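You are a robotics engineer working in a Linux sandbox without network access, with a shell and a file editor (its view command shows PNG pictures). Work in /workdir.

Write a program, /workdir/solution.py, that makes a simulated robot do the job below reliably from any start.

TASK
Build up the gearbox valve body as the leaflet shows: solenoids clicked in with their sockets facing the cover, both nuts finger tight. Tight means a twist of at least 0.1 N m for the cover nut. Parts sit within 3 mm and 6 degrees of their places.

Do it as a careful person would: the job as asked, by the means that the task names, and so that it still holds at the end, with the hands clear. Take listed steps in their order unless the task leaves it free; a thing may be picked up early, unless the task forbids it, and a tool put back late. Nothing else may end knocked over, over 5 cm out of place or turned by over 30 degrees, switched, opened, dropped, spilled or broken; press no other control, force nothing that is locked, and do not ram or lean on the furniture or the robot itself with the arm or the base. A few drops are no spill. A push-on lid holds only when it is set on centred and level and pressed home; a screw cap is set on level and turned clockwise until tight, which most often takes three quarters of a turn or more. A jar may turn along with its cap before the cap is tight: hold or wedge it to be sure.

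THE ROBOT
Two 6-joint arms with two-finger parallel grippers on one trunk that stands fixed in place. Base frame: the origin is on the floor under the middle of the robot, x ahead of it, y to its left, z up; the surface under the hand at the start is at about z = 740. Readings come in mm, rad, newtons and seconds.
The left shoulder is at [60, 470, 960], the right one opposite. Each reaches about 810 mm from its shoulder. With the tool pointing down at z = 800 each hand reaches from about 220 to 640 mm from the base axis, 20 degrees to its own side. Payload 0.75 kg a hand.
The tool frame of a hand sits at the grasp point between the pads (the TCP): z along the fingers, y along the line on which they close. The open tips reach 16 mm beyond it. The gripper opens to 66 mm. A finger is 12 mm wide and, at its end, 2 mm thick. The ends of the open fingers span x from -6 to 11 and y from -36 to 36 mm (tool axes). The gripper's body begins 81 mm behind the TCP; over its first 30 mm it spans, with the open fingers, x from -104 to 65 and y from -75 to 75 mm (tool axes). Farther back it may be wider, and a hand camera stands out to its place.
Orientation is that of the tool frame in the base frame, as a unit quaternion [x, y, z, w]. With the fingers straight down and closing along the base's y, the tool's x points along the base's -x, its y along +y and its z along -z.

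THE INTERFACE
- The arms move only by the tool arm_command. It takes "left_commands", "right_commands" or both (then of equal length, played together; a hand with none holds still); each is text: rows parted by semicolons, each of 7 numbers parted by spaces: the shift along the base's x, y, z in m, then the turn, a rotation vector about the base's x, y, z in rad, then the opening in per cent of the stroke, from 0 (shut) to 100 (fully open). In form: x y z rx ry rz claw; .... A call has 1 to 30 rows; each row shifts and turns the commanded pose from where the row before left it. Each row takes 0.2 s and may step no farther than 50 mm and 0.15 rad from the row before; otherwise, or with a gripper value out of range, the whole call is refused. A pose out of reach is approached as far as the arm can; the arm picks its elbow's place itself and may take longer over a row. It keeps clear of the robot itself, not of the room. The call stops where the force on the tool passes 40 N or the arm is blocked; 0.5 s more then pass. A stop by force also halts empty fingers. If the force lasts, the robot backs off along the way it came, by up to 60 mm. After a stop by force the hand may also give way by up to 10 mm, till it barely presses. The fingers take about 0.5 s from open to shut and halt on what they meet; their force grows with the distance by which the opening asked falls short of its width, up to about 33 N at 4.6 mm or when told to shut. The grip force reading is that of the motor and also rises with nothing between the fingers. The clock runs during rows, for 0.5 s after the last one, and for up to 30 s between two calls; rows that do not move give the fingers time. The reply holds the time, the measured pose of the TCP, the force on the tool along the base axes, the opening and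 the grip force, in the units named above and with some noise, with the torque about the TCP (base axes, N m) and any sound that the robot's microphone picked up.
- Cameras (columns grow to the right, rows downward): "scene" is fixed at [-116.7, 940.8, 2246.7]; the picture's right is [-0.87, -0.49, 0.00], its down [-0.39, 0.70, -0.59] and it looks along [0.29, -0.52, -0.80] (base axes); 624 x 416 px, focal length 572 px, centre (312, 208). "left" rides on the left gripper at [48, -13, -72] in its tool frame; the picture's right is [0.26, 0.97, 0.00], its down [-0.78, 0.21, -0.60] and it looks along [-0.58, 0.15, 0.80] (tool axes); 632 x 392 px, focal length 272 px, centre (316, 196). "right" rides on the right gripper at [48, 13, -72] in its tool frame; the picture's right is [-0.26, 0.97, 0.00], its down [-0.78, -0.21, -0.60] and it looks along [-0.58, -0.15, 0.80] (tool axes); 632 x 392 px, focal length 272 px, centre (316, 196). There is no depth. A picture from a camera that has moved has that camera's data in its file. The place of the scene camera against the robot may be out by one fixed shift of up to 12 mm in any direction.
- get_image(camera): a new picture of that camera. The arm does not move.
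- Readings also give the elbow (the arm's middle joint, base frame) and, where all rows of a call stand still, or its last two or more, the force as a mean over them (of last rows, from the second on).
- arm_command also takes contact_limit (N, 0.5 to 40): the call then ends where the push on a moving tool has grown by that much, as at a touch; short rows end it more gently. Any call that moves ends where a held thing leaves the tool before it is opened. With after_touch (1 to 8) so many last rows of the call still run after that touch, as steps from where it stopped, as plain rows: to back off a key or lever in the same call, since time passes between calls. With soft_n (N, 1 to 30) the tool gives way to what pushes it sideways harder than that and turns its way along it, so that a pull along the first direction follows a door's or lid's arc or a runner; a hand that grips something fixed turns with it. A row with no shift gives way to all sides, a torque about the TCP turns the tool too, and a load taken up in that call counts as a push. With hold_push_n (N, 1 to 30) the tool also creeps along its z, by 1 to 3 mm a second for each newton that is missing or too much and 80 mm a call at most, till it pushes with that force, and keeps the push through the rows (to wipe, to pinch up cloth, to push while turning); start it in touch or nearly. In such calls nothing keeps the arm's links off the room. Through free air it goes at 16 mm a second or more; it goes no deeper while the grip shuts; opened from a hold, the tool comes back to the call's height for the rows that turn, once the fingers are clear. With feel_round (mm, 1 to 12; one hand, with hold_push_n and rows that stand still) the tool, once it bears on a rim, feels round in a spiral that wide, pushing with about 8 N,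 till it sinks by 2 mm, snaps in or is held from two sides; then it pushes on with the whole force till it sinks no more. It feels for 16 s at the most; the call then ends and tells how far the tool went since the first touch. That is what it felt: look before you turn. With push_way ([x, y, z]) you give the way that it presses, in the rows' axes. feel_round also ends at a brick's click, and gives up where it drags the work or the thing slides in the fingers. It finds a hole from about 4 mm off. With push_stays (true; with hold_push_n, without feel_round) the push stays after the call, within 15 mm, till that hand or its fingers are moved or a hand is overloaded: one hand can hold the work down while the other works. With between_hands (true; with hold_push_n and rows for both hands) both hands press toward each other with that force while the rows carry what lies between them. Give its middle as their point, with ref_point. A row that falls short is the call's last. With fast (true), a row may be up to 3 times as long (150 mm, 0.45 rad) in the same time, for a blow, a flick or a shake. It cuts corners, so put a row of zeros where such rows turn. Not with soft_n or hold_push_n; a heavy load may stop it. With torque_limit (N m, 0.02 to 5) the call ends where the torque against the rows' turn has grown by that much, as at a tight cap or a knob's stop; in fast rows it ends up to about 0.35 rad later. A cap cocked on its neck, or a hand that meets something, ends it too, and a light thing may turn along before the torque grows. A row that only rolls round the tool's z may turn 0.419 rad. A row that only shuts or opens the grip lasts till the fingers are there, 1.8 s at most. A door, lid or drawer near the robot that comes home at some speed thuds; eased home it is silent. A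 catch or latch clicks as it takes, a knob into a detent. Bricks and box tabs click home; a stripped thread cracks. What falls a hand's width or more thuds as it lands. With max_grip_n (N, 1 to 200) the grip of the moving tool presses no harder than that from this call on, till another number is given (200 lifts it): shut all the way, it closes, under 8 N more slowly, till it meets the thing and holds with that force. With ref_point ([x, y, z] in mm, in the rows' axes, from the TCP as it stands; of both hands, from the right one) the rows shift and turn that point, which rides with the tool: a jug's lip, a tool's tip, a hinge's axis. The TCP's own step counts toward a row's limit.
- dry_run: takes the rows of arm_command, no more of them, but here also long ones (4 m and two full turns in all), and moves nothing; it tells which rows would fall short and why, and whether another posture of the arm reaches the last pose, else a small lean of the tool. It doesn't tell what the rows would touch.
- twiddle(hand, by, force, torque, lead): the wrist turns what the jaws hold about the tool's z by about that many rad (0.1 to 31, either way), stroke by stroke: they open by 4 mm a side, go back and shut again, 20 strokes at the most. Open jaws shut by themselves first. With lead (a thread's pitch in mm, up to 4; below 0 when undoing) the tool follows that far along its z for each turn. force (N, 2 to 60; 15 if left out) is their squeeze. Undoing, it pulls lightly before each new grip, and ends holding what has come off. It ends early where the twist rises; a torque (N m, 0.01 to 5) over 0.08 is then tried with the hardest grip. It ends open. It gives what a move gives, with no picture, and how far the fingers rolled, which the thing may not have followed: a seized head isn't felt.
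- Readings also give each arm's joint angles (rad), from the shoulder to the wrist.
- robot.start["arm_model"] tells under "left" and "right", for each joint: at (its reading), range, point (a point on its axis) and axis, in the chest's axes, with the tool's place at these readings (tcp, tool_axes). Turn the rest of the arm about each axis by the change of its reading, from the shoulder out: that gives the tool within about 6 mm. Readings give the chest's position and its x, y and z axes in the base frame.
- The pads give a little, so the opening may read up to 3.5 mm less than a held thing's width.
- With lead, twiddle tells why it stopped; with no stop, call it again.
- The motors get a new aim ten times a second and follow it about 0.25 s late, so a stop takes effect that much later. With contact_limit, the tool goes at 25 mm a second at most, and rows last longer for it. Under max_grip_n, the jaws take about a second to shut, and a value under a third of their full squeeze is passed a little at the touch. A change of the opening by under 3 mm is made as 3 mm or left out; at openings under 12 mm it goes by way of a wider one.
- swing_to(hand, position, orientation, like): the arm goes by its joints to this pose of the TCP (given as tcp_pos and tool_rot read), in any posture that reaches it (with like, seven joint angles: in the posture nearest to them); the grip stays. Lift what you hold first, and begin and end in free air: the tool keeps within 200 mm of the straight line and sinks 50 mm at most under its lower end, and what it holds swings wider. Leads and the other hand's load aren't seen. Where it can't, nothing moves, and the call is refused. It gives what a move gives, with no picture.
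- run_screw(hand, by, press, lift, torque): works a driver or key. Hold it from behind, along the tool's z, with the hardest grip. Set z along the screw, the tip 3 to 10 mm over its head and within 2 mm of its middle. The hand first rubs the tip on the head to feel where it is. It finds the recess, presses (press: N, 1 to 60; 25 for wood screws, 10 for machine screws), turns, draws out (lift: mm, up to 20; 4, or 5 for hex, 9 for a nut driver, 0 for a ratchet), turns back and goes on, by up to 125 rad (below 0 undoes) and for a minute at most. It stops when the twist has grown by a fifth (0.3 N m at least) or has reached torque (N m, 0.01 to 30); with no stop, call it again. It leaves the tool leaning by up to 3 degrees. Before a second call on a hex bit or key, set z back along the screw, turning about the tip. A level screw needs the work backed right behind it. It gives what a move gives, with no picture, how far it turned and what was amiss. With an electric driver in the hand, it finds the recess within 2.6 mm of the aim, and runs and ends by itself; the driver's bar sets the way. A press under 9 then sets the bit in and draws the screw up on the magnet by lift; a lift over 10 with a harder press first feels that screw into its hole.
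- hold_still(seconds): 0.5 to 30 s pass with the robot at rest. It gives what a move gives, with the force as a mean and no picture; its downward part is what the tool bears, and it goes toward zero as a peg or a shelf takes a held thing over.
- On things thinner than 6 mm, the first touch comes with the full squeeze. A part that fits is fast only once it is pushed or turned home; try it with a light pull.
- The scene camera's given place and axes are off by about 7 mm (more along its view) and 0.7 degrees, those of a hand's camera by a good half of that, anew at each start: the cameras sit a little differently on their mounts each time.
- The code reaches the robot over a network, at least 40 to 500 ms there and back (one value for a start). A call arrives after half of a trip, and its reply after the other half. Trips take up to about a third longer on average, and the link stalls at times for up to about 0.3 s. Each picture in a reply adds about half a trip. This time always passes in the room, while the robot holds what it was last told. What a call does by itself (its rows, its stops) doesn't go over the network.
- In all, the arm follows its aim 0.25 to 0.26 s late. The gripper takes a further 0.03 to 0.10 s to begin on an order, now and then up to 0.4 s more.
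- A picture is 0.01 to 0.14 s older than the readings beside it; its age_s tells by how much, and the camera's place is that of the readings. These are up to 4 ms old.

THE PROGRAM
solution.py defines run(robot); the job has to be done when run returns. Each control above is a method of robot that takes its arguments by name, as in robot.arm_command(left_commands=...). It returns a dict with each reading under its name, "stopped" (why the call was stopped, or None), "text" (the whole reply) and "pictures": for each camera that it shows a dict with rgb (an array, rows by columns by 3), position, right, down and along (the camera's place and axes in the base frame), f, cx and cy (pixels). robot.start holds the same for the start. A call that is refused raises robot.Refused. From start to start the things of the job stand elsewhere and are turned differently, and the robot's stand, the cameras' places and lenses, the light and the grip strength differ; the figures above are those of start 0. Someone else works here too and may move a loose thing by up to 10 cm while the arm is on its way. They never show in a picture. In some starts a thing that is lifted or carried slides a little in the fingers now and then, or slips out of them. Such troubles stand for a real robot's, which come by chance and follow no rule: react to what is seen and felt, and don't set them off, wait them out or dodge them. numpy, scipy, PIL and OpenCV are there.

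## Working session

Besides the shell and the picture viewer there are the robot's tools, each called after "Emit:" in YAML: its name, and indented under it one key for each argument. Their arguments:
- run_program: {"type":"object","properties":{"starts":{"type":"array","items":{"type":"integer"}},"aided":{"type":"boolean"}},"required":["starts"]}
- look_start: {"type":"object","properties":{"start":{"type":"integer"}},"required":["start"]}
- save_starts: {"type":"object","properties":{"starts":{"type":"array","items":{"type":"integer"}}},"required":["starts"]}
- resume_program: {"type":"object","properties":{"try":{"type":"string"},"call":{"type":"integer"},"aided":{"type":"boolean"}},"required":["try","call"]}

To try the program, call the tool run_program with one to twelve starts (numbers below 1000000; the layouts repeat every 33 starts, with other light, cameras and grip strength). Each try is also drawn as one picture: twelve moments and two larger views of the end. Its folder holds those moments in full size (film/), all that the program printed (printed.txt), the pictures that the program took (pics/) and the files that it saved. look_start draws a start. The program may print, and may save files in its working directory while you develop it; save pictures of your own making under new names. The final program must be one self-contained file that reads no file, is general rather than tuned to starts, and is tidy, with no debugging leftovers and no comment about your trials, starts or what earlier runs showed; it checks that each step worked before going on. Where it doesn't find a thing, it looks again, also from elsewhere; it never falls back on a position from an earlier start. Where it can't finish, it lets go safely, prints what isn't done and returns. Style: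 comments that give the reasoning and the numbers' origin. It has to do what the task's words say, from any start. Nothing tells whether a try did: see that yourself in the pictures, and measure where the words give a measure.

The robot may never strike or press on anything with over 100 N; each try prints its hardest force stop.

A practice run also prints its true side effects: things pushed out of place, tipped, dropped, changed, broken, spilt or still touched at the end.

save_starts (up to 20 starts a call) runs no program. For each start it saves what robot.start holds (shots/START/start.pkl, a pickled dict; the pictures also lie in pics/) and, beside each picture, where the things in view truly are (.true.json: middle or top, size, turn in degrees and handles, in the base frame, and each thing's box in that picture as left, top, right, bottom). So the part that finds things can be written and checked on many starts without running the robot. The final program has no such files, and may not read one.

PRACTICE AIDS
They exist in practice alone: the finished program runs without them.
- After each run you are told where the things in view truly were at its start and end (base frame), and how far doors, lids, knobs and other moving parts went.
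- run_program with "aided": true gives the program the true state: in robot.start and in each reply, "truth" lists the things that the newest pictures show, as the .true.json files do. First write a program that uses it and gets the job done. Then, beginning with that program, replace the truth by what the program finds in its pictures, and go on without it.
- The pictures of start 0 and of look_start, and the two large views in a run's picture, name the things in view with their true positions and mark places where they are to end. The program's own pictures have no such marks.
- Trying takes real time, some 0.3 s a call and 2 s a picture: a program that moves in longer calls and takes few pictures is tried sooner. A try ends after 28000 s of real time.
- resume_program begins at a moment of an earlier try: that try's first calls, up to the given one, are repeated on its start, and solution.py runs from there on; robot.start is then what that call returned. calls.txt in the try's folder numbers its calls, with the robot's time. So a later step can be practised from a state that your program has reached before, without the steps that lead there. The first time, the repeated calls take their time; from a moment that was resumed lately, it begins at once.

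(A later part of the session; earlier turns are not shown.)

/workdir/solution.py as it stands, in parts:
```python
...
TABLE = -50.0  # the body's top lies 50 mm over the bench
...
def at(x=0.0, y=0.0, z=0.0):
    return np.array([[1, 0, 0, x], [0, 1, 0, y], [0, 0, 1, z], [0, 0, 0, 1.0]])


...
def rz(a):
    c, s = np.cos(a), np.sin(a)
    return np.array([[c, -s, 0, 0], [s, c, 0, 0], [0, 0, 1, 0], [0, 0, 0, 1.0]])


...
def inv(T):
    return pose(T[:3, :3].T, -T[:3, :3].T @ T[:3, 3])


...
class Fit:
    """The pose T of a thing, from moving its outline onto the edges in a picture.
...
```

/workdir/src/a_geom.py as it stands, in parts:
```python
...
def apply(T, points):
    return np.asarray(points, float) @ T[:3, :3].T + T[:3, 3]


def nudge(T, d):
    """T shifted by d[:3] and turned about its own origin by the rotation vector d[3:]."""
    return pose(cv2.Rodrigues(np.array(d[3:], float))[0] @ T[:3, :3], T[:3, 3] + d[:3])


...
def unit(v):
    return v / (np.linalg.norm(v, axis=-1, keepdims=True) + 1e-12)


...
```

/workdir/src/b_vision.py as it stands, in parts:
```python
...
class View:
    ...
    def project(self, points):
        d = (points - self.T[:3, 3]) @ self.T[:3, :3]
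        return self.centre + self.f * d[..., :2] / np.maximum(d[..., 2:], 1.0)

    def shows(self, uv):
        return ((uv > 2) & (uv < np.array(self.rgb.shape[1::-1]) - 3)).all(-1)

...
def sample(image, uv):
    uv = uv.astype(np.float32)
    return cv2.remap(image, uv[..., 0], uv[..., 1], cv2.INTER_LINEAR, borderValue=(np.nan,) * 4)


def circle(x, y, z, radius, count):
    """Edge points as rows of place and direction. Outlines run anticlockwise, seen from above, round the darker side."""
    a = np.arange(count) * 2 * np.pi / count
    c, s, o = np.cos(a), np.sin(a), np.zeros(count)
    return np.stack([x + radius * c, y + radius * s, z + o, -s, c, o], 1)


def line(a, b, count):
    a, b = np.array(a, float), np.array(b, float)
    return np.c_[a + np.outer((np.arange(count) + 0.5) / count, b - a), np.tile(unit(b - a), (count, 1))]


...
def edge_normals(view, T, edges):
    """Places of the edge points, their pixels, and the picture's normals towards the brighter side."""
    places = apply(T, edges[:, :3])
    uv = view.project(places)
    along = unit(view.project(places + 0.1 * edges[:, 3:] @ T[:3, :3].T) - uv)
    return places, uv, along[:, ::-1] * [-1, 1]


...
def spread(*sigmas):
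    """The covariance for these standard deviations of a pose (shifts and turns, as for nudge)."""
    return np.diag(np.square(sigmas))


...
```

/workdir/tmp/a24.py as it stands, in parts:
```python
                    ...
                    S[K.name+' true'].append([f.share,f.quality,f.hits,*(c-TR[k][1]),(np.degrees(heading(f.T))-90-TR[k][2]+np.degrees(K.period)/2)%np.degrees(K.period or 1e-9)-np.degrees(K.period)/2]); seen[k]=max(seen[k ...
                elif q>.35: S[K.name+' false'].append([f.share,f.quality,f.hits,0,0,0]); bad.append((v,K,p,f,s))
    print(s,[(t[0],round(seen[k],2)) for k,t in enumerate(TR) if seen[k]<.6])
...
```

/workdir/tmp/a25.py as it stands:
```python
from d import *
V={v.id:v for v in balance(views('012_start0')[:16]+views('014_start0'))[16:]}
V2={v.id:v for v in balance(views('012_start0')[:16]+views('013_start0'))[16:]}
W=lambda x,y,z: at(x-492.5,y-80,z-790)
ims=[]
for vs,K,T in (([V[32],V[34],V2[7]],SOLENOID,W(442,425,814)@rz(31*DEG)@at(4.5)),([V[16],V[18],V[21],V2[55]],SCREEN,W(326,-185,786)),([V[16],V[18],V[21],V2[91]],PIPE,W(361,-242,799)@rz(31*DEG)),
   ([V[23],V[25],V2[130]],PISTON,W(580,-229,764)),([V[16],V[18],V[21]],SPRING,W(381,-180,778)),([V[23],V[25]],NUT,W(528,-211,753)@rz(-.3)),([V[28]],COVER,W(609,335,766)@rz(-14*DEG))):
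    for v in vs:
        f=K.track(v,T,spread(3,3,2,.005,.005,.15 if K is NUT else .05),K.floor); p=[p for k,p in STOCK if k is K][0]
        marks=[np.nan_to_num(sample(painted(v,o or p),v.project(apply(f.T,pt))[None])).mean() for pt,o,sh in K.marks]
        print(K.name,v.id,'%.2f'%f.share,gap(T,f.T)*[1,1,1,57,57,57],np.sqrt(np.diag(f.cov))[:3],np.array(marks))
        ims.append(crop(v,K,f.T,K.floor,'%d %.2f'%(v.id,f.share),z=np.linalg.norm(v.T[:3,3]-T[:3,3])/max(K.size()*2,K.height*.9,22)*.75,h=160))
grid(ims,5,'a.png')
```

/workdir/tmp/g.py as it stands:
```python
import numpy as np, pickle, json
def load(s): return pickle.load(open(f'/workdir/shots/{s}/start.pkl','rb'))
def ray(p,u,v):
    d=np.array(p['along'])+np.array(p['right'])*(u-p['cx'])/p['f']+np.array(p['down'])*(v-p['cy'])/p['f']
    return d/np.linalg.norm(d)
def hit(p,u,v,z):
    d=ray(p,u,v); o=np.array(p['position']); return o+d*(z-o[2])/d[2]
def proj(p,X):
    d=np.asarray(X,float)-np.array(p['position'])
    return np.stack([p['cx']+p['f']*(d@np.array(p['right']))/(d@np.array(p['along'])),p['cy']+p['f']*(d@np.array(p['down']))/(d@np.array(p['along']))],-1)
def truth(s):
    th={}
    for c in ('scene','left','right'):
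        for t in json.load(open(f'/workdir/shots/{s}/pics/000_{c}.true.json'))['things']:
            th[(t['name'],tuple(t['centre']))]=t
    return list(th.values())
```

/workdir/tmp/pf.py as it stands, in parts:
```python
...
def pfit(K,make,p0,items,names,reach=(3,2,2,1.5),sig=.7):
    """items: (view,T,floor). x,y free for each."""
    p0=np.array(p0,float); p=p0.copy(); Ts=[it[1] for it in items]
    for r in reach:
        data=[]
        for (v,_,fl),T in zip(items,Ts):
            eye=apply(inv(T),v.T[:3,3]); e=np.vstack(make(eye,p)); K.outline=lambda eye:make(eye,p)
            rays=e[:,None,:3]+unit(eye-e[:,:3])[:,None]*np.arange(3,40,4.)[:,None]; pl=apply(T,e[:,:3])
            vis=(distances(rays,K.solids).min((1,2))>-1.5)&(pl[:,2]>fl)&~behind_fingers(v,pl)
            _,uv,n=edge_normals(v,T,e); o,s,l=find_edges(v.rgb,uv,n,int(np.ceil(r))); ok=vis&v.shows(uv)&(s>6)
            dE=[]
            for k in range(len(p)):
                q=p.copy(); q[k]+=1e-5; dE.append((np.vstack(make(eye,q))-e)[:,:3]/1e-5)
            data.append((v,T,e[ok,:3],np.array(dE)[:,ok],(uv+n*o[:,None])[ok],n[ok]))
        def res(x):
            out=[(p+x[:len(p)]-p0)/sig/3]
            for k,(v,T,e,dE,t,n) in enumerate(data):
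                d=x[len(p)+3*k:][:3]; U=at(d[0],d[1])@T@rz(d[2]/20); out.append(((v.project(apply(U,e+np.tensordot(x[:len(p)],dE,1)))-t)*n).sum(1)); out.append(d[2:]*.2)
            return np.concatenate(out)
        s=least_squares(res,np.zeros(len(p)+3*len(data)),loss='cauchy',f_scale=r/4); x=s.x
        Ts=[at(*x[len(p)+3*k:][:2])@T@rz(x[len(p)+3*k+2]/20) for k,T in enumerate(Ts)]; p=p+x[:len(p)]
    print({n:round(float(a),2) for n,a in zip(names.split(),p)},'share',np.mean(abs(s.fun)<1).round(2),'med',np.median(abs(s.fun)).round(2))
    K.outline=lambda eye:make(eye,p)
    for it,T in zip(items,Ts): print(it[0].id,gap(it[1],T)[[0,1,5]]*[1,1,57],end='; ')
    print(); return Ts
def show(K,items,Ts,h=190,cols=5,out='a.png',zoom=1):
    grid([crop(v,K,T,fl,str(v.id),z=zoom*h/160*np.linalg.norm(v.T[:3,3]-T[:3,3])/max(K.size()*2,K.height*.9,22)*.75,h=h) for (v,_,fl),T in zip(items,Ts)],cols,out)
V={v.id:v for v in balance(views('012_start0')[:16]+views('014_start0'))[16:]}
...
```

View /workdir/tmp/a.png

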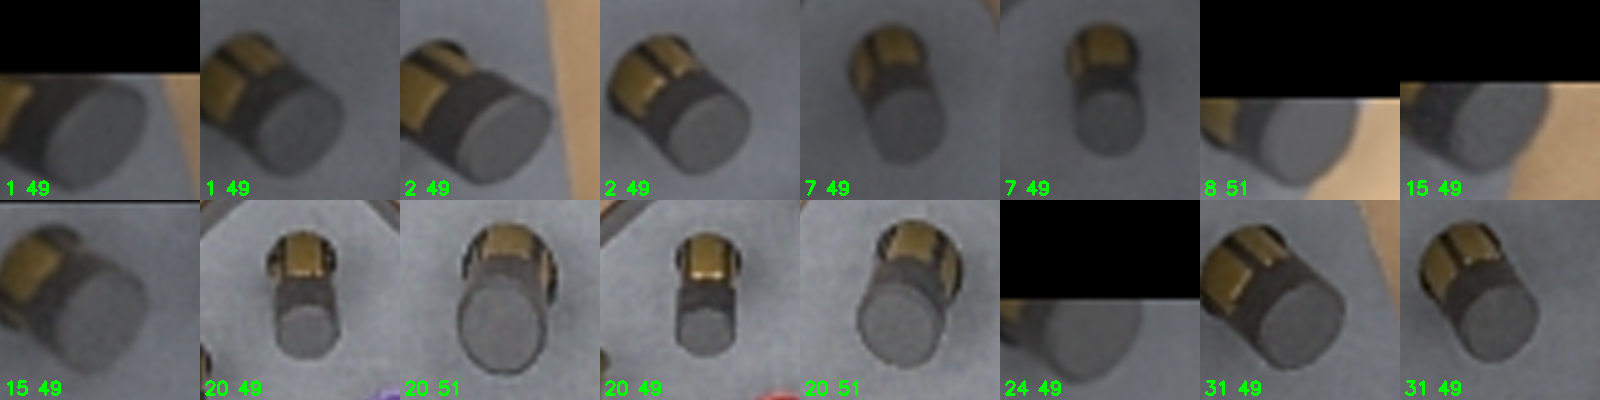

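```bash
cd /workdir/src && cat > d_parts.py <<'E'


# ---------------------------------------------------------------- the parts
# Each part has its origin in the middle of its top and z up. Sizes are fitted to hand camera pictures.

# Hue range (degrees), least and most saturation, least and most brightness against the wood's, all with the body
# taken as neutral grey. The wood itself has a hue of 32 and a saturation of 0.42.
PAINTS = {"orange": (10, 28, 0.6, 1, 0.3, 9), "yellow": (44, 62, 0.62, 1, 0.6, 9), "green": (110, 150, 0.35, 1, 0.2, 9),
          "blue": (205, 235, 0.45, 1, 0.2, 9), "red": (-20, 13, 0.33, 1, 0.25, 9), "purple": (245, 295, 0.25, 1, 0.2, 9),
          "brass": (35, 54, 0.5, 1, 0.2, 9), "mesh": (34, 48, 0.42, 1, 0.15, 0.62), "grey": (0, 360, 0, 0.22, 0.6, 9),
          "white": (0, 360, 0, 0.22, 0.8, 9), "black": (0, 360, 0, 0.16, 0.22, 0.6), "dark": (0, 360, 0, 1, 0, 0.55)}
# Sections of a finger: z, least and most x (tool axes), thickness. Read from side views by the other hand.
FINGER = np.array([[-74, -22, 22, 24], [-48, -26, 28, 27], [-33, -21, 20, 22], [-9, -9.5, 14.6, 13], [16.3, -0.4, 9.4, 2.5]])


def painted(view, paint):
    if paint not in view.masks:
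        hue, saturation, value = cv2.split(cv2.cvtColor(cv2.GaussianBlur(view.rgb, (0, 0), 0.6), cv2.COLOR_RGB2HSV))
        wood = (abs(hue - 32) < 5) & (abs(saturation - 0.42) < 0.08)
        value = value / (np.median(value[wood]) if wood.sum() > 3000 else np.percentile(value, 75))
        h0, h1, s0, s1, v0, v1 = PAINTS[paint]
        view.masks[paint] = (((hue - h0) % 360 <= h1 - h0) & (saturation >= s0) & (saturation <= s1)
                             & (value >= v0) & (value <= v1)).astype(np.float32)
    return view.masks[paint]


def post(x, y, radius, bottom, top, half=(0, 0)):
    """A solid: an upright cylinder, which half draws out to a block with round corners."""
    return (x, y, *half, radius, bottom, top)


def distances(points, solids):
    """How far each point lies outside the nearest of the solids (below zero inside)."""
    solids, p = np.asarray(solids, float), points[..., None, :]
    d = abs(p[..., :2] - solids[:, :2]) - solids[:, 2:4]
    aside = np.linalg.norm(np.maximum(d, 0), axis=-1) + np.minimum(d.max(-1), 0) - solids[:, 4]
    above = np.maximum(p[..., 2] - solids[:, 6], solids[:, 5] - p[..., 2])
    return np.where((aside > 0) & (above > 0), np.hypot(aside, above), np.maximum(aside, above)).min(-1)


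def finger_section(z):
    return [np.interp(z, FINGER[:, 0], FINGER[:, k]) for k in (1, 2, 3)]


def behind_fingers(view, places):
    """Which of the places the fingers hide."""
    p, eye = apply(inv(view.tool), places), apply(inv(view.tool), view.T[:3, 3])
    z = np.arange(-50.0, 16.4, 2.0)
    u = (z - eye[2]) / np.maximum(p[:, 2:] - eye[2], 1e-6)
    x, y = (eye[k] + u * (p[:, k:k + 1] - eye[k]) for k in (0, 1))
    low, high, thick = finger_section(z)
    return ((u < 1) & (x > low - 1) & (x < high + 1) & (abs(abs(y) - (view.width + thick) / 2) < thick / 2 + 0.5)).any(1)


def ring(z, radius, count=None, y=0.0):
    return circle(0, y, z, radius, count or int(12 + 1.6 * radius))


def rim(eye, z, radius, face=0):
    """What shows of a ring on a cylinder: all of it on an end that faces the eye (1 top, -1 bottom), else the near side."""
    edges = ring(z, radius)
    return edges if face * (eye[2] - z) > 0 else edges[edges[:, :2] @ eye[:2] > 1.5 * radius ** 2]


def flanks(eye, path, radius):
    """The two silhouettes of a tube along a path of places and directions."""
    side = np.c_[radius * unit(np.cross(path[:, 3:], eye - path[:, :3])), np.zeros((len(path), 3))]
    return np.vstack([path + side, path - side])


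def barrel(eye, radius, top, bottom):
    steep = abs(unit(eye)[2])
    return flanks(eye, line((0, 0, top), (0, 0, bottom), int(1 + (top - bottom) / 2.5 * np.sqrt(1 - steep ** 2))), radius)


def polygon(corners, z, count):
    return np.vstack([line((*a, z), (*b, z), count) for a, b in zip(corners, corners[1:])])


def spots(*points):
    return np.array(points, float)


class Kind:
    """What the parts of one sort share, and how they are found in pictures.

    outline(eye) lists their edges. marks are (points, paint, share): so many of the points show that paint (None:
    the part's own), or with a share below zero do not show it. period is the turn that leaves a part looking the
    same (0 if it is round). stored is the height of its top at the start and floor that of what it stands in or on.
    """

    period, floor = 0.0, TABLE

    def __init__(self):
        self.name, self.solids = type(self).__name__.lower(), np.array(self.solids, float)
        self.height = -self.solids[:, 5].min()
        self.size = (abs(self.solids[:, :2]) + self.solids[:, 2:4] + self.solids[:, 4:5]).max()

    def edges(self, view, T, floor):
        """The edge points that neither the part itself, the floor round it nor the fingers hide."""
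        eye = apply(inv(T), view.T[:3, 3])
        edges = np.vstack(self.outline(eye))
        rays = edges[:, None, :3] + unit(eye - edges[:, :3])[:, None] * np.arange(3, 40, 4.0)[:, None]
        places = apply(T, edges[:, :3])
        return edges[(distances(rays, self.solids).min(1) > -1.5) & (places[:, 2] > floor) & ~behind_fingers(view, places)]

    def likeness(self, view, paint, R, places, count=None):
        """How well the paints match (0 to 1) for a part that is turned by R, at each of the places."""
        score = np.ones(len(places))
        for points, own, share in self.marks[:count]:
            live = np.flatnonzero(score > 0.3)
            for some in np.array_split(live, len(live) // 30000 + 1) if len(live) else []:
                uv = view.project(places[some, None] + points[:, :3] @ R.T)
                shown = np.nan_to_num(sample(painted(view, own or paint), uv)).mean(1)
                score[some] *= np.minimum(1, shown / share if share > 0 else (shown - 1) / share)
        return score

    def contrast(self, view, T, floor, R, places, blur):
        """How clearly the outline shows (0 to 1) at each of many poses near T, given by their turns and places."""
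        edges = self.edges(view, T, floor)
        if len(edges) < 6:
            return np.zeros(len(places))
        normal = blur * edge_normals(view, T, edges)[2]
        uv = view.project(places[:, None] + edges[:, :3] @ np.swapaxes(R, -1, -2))
        step = np.nan_to_num(np.linalg.norm(sample(view.rgb, uv + normal) - sample(view.rgb, uv - normal), axis=2))
        return (step / (step + 30)).mean(1)

    def track(self, view, guess, cov, floor=-np.inf):
        """Fits the part near a guess. Random trials come first, as rings that lie close together trap a plain fit."""
        root, rng, best = np.linalg.cholesky(cov), np.random.default_rng(0), np.zeros(6)
        for scale, blur in ((1.0, 2.0), (0.35, 1.2)):
            trials = np.vstack([best, best + scale * rng.normal(size=(400, 6))])
            d = trials @ root.T
            R = Rotation.from_rotvec(d[:, 3:]).as_matrix() @ guess[:3, :3]
            score = self.contrast(view, nudge(guess, d[0]), floor, R, guess[:3, 3] + d[:, :3], blur)
            best = trials[(score - 0.002 * (trials ** 2).sum(1)).argmax()]
        return Fit(view, view.rgb, lambda T: self.edges(view, T, floor), lambda slope, level: slope > 6, guess, cov, (3, 2, 2),
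                   nudge(guess, root @ best))

    def find(self, view, paint, top, floor, centre, radius):
        """Fits of the parts that stand with their tops at this height within radius of centre, the best first."""
        steps = np.arange(-radius, radius, 2.0)
        places = np.stack(np.meshgrid(steps + centre[0], steps + centre[1], [top]), -1).reshape(-1, 3)
        places = places[view.shows(view.project(places)) & (np.linalg.norm(places - view.T[:3, 3], axis=1) < 420)]
        # The first mark looks the same at any turn, so it can weed out places before turns are tried.
        places = places[self.likeness(view, paint, np.eye(3), places, 1) > 0.5]
        turns = [rz(a) for a in (np.arange(0, self.period, min(0.25, 5 / self.size)) if self.period else [0.0])]
        scores = np.array([self.likeness(view, paint, R[:3, :3], places) for R in turns])
        fits = []
        while scores.size and scores.max() > 0.55 and len(fits) < 10:
            peak = places[scores.max(0).argmax()]
            near, options = np.linalg.norm(places - peak, axis=1) < self.size + 12, []
            for R, score in zip(turns, scores):
                live = np.flatnonzero(near & (score > 0.4))
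                if len(live):
                    value = self.contrast(view, at(*peak) @ R, floor, R[:3, :3], places[live], 1.5) * np.sqrt(score[live])
                    options.append((value.max(), at(*places[live[value.argmax()]]) @ R))
            guess = max(options, key=lambda option: option[0])[1]
            fit = self.track(view, guess, spread(2, 2, 1.2, 0.005, 0.005, 3 / self.size if self.period else 0.01), floor)
            fit.quality = fit.share * self.likeness(view, paint, fit.T[:3, :3], fit.T[None, :3, 3])[0]
            fits.append(fit)
            scores[:, near & (np.linalg.norm(places - guess[:3, 3], axis=1) < self.size + 12) | (places == peak).all(1)] = 0
        return sorted(fits, key=lambda fit: -fit.quality)


class Solenoid(Kind):
    """The socket points along -x."""

    period, stored, floor = 2 * np.pi, TABLE + 74, TABLE + 30
    solids = [post(0, 0, 14, -44, 0), post(0, 0, 8, -66, 0), post(-14, 0, 1, -18, 0, (7.6, 6.6))]
    marks = [(ring(0, 10, 12), None, 0.95), (spots((-19, 5, 0), (-19, -5, 0), (-15, 0, 0)), None, 0.95),
             (np.vstack([ring(0, 17, 12)[[0, 1, 2, 3, 9, 10, 11], :3], spots((-19, 12, 0), (-19, -12, 0), (-26, 0, 0))]), None, -0.75)]

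    def outline(self, eye):
        top = ring(-0.5, 13.65, 44)
        edges = [top[top[:, 0] > -10.4], polygon([(-11.5, 7.55), (-22.6, 7.55), (-22.6, -7.55), (-11.5, -7.55)], 0.3, 6),
                 barrel(eye, 13.9, -2, -43), rim(eye, -24.5, 13.9), barrel(eye, 7.7, -46, -63)]
        if eye[0] < -30:  # the black face of the socket shows
            edges += [line((-22.6, -6, z), (-22.6, 6, z), 5) for z in (-2.8, -15)]
        return edges


class Screen(Kind):
    stored, floor = TABLE + 46, TABLE + 18
    solids = [post(0, 0, 7, -40, 0)]
    marks = [(ring(0, 4, 8), None, 0.95), (ring(-19, 5, 16), "mesh", 0.25), (ring(-19, 14, 16), "mesh", -0.85)]

    def outline(self, eye):
        return [rim(eye, -0.4, 6.8, 1), barrel(eye, 6.85, -1, -38), rim(eye, -12.4, 6.85), rim(eye, -39.5, 6.3, -1)]


class Pipe(Kind):
    """A bow with its feet 44 mm apart along y."""

    period, stored, floor = np.pi, TABLE + 59, TABLE + 18
    solids = [post(0, 0, 5, -10, 0, (0, 22)), post(0, -22, 5, -53, 0), post(0, 22, 5, -53, 0)]
    marks = [(ring(-5, 2, 6), None, 0.3),
             (spots(*itertools.product((-2, 2), range(-14, 15, 4), [-5]), *itertools.product((-2, 2), (-22, 22), (-13, -20, -27))), None, 0.7),
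             (spots(*itertools.product((-9, 9), (-10, 0, 10), [-5]), (0, 33, -5), (0, -33, -5)), None, -0.8)]

    def outline(self, eye):
        a = (np.arange(5) + 0.5) * np.pi / 10
        bend = np.stack([0 * a, 10.5 + 11.5 * np.cos(a), -16.5 + 11.5 * np.sin(a), 0 * a, -np.sin(a), np.cos(a)], 1)
        half = np.vstack([line((0, 22, -52), (0, 22, -16.5), 12), bend, line((0, 10.5, -5), (0, 0, -5), 4)])
        feet = [ring(-53, 5, 16, y) for y in (-22, 22)]
        return ([flanks(eye, np.vstack([half, half * [1, -1, 1, 1, -1, 1]]), 4.9)]
                + [foot[np.cross(foot[:, 3:], [0, 0, 1]) @ unit(eye - foot[0, :3]) > 0.2] for foot in feet])


class Piston(Kind):
    stored = TABLE + 24
    solids = [post(0, 0, 15, -24, 0)]
    marks = [(ring(0, 13, 16), None, 0.95), (ring(0, 18, 16), None, -0.9)]

    def outline(self, eye):
        return [rim(eye, 0, 15, 1), ring(0, 11.1), barrel(eye, 15, -1, -23), rim(eye, -17.2, 15), rim(eye, -20.3, 15)]


class Spring(Kind):
    stored, floor = TABLE + 38, TABLE + 18
    solids = [post(0, 0, 9, -32, 0)]
    marks = [(ring(0, 7.5, 12), None, 0.85), (ring(0, 12, 12), None, -0.7), (ring(-10, 7.5, 12), None, 0.5)]

    def outline(self, eye):
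        return [rim(eye, -0.3, 8.5, 1), ring(-0.3, 6.7), barrel(eye, 8.8, -1, -31), rim(eye, -31.5, 8.7, -1)]


class Cover(Kind):
    """It lies along y."""

    period, stored = np.pi, TABLE + 28
    solids = [post(0, 0, 4, -28, 0, (18, 86))]
    marks = [(ring(0, 10, 6), None, 0.9), (spots(*itertools.product((-17, 17), range(-84, 85, 24), [0])), None, 0.95),
             (spots(*itertools.product((-27, 27), (-70, 0, 70), [0]), (0, 95, 0), (0, -95, 0)), None, -0.8),
             (spots((0, 78, 0), (0, -78, 0)), None, -0.6)]

    def outline(self, eye):
        return ([line((x, -82, 0), (x, 82, 0), 36) for x in (-22, 22)] + [line((-15, y, 0), (15, y, 0), 10) for y in (-90, 90)]
                + [ring(0, 3.9, 20, y) for y in (-78, 78)] + [ring(1.3, 15.2, 20, y) for y in (-40, 0, 40)])


class Nut(Kind):
    """Two of its flats face along y."""

    period, stored = np.pi / 3, TABLE + 13
    solids = [post(0, 0, 7.5, -13, 0), post(0, 0, 8.5, -13, -11)]
    marks = [(ring(0, 5.6, 12), None, 0.7), (ring(0, 1.8, 6), "dark", 0.7), (ring(0, 13, 12), None, -0.7)]

    def outline(self, eye):
        corners = [(7.5 * np.cos(a), 7.5 * np.sin(a)) for a in np.arange(7) * np.pi / 3]
        return [ring(0, 4.2, 24), polygon(corners, 0, 3), rim(eye, -12.8, 8.45)]


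SOLENOID, SCREEN, PIPE, PISTON, SPRING, COVER, NUT = Solenoid(), Screen(), Pipe(), Piston(), Spring(), Cover(), Nut()
STOCK = ([(SOLENOID, paint) for paint in ("blue", "yellow", "green", "orange")] + [(SPRING, paint) for paint in ("red", "white", "purple")]
         + [(SCREEN, "black"), (PIPE, "brass"), (PISTON, "grey"), (COVER, "grey"), (NUT, "brass")])
E
cd ../tmp; export OMP_NUM_THREADS=1; sed -i 's/K.size()/K.size/g; s/K.solids).min((1,2))/K.solids).min(1)/' pf.py a25.py; sed -i "s/elif q>.35:/elif q>.35 and not (K is NUT and q>.6):/" a24.py; python3 a24.py
```

```text
1 [('piston', 0.0), ('spring', 0.0)]
2 [('spring', 0.0), ('piston', np.float64(0.51))]
7 [('spring', np.float64(0.59)), ('pipe', np.float64(0.59))]
8 [('screen', np.float64(0.42)), ('screen', 0.0)]
15 [('screen', np.float64(0.29)), ('pipe', np.float64(0.59))]
20 []
24 [('screen', 0.0), ('screen', 0.0)]
31 []
60.827075242996216
cover false 3 [ 0.63  0.35 64.    0.    0.    0.  ] [ 0.64  0.36 71.    0.    0.    0.  ] [ 0.75  0.5  75.    0.    0.    0.  ]
cover true 19 [  0.79   0.7  131.    -3.05  -1.88  -0.51] [  0.89   0.86 165.    -0.27  -0.79   0.32] [  1.     0.97 187.     1.57   0.77   0.52]
nut false 10 [ 0.35  0.35 13.    0.    0.    0.  ] [ 0.55  0.4  24.5   0.    0.    0.  ] [ 0.74  0.51 40.    0.    0.    0.  ]
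nut true 3 [ 0.62  0.62 26.    0.73  0.75  0.2 ] [ 0.85  0.85 46.    0.75  1.54  5.24] [ 1.    1.   50.    0.82  1.68  8.73]
pipe false 29 [ 0.44  0.36 17.    0.    0.    0.  ] [ 0.53  0.4  33.    0.    0.    0.  ] [ 0.69  0.63 46.    0.    0.    0.  ]
pipe true 10 [ 0.58  0.58 35.   -1.39 -1.23 -7.65] [ 0.81  0.81 45.5   1.18  0.75  0.42] [ 0.96  0.96 60.    4.52  4.85  5.41]
piston true 41 [ 0.58  0.32 44.   -3.34 -1.19  0.  ] [ 0.85  0.84 90.   -0.41  0.62  0.  ] [  0.96   0.94 103.     4.34   2.44   0.  ]
screen false 4 [ 0.46  0.36 21.    0.    0.    0.  ] [ 0.49  0.39 22.5   0.    0.    0.  ] [ 0.56  0.42 27.    0.    0.    0.  ]
screen true 15 [ 0.65  0.02 20.   -5.22 -0.34  0.  ] [ 0.88  0.87 40.    0.01  1.15  0.  ] [ 0.96  0.96 45.    1.99  4.42  0.  ]
solenoid false 7 [ 0.44  0.36 36.    0.    0.    0.  ] [ 0.56  0.56 54.    0.    0.    0.  ] [ 1.  1. 75.  0.  0.  0.]
solenoid true 96 [ 0.64  0.27 35.   -3.42 -3.84 -2.78] [ 0.86  0.86 77.   -0.17 -1.06  0.18] [ 0.97  0.97 96.    4.31  0.16 89.87]
spring false 33 [ 0.39  0.35 16.    0.    0.    0.  ] [ 0.51  0.39 26.    0.    0.    0.  ] [ 0.71  0.58 40.    0.    0.    0.  ]
spring true 35 [ 0.55  0.41 26.   -1.23 -1.72  0.  ] [ 0.71  0.68 40.    0.7   0.78  0.  ] [ 0.98  0.98 52.    3.93  2.22  0.  ]
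```

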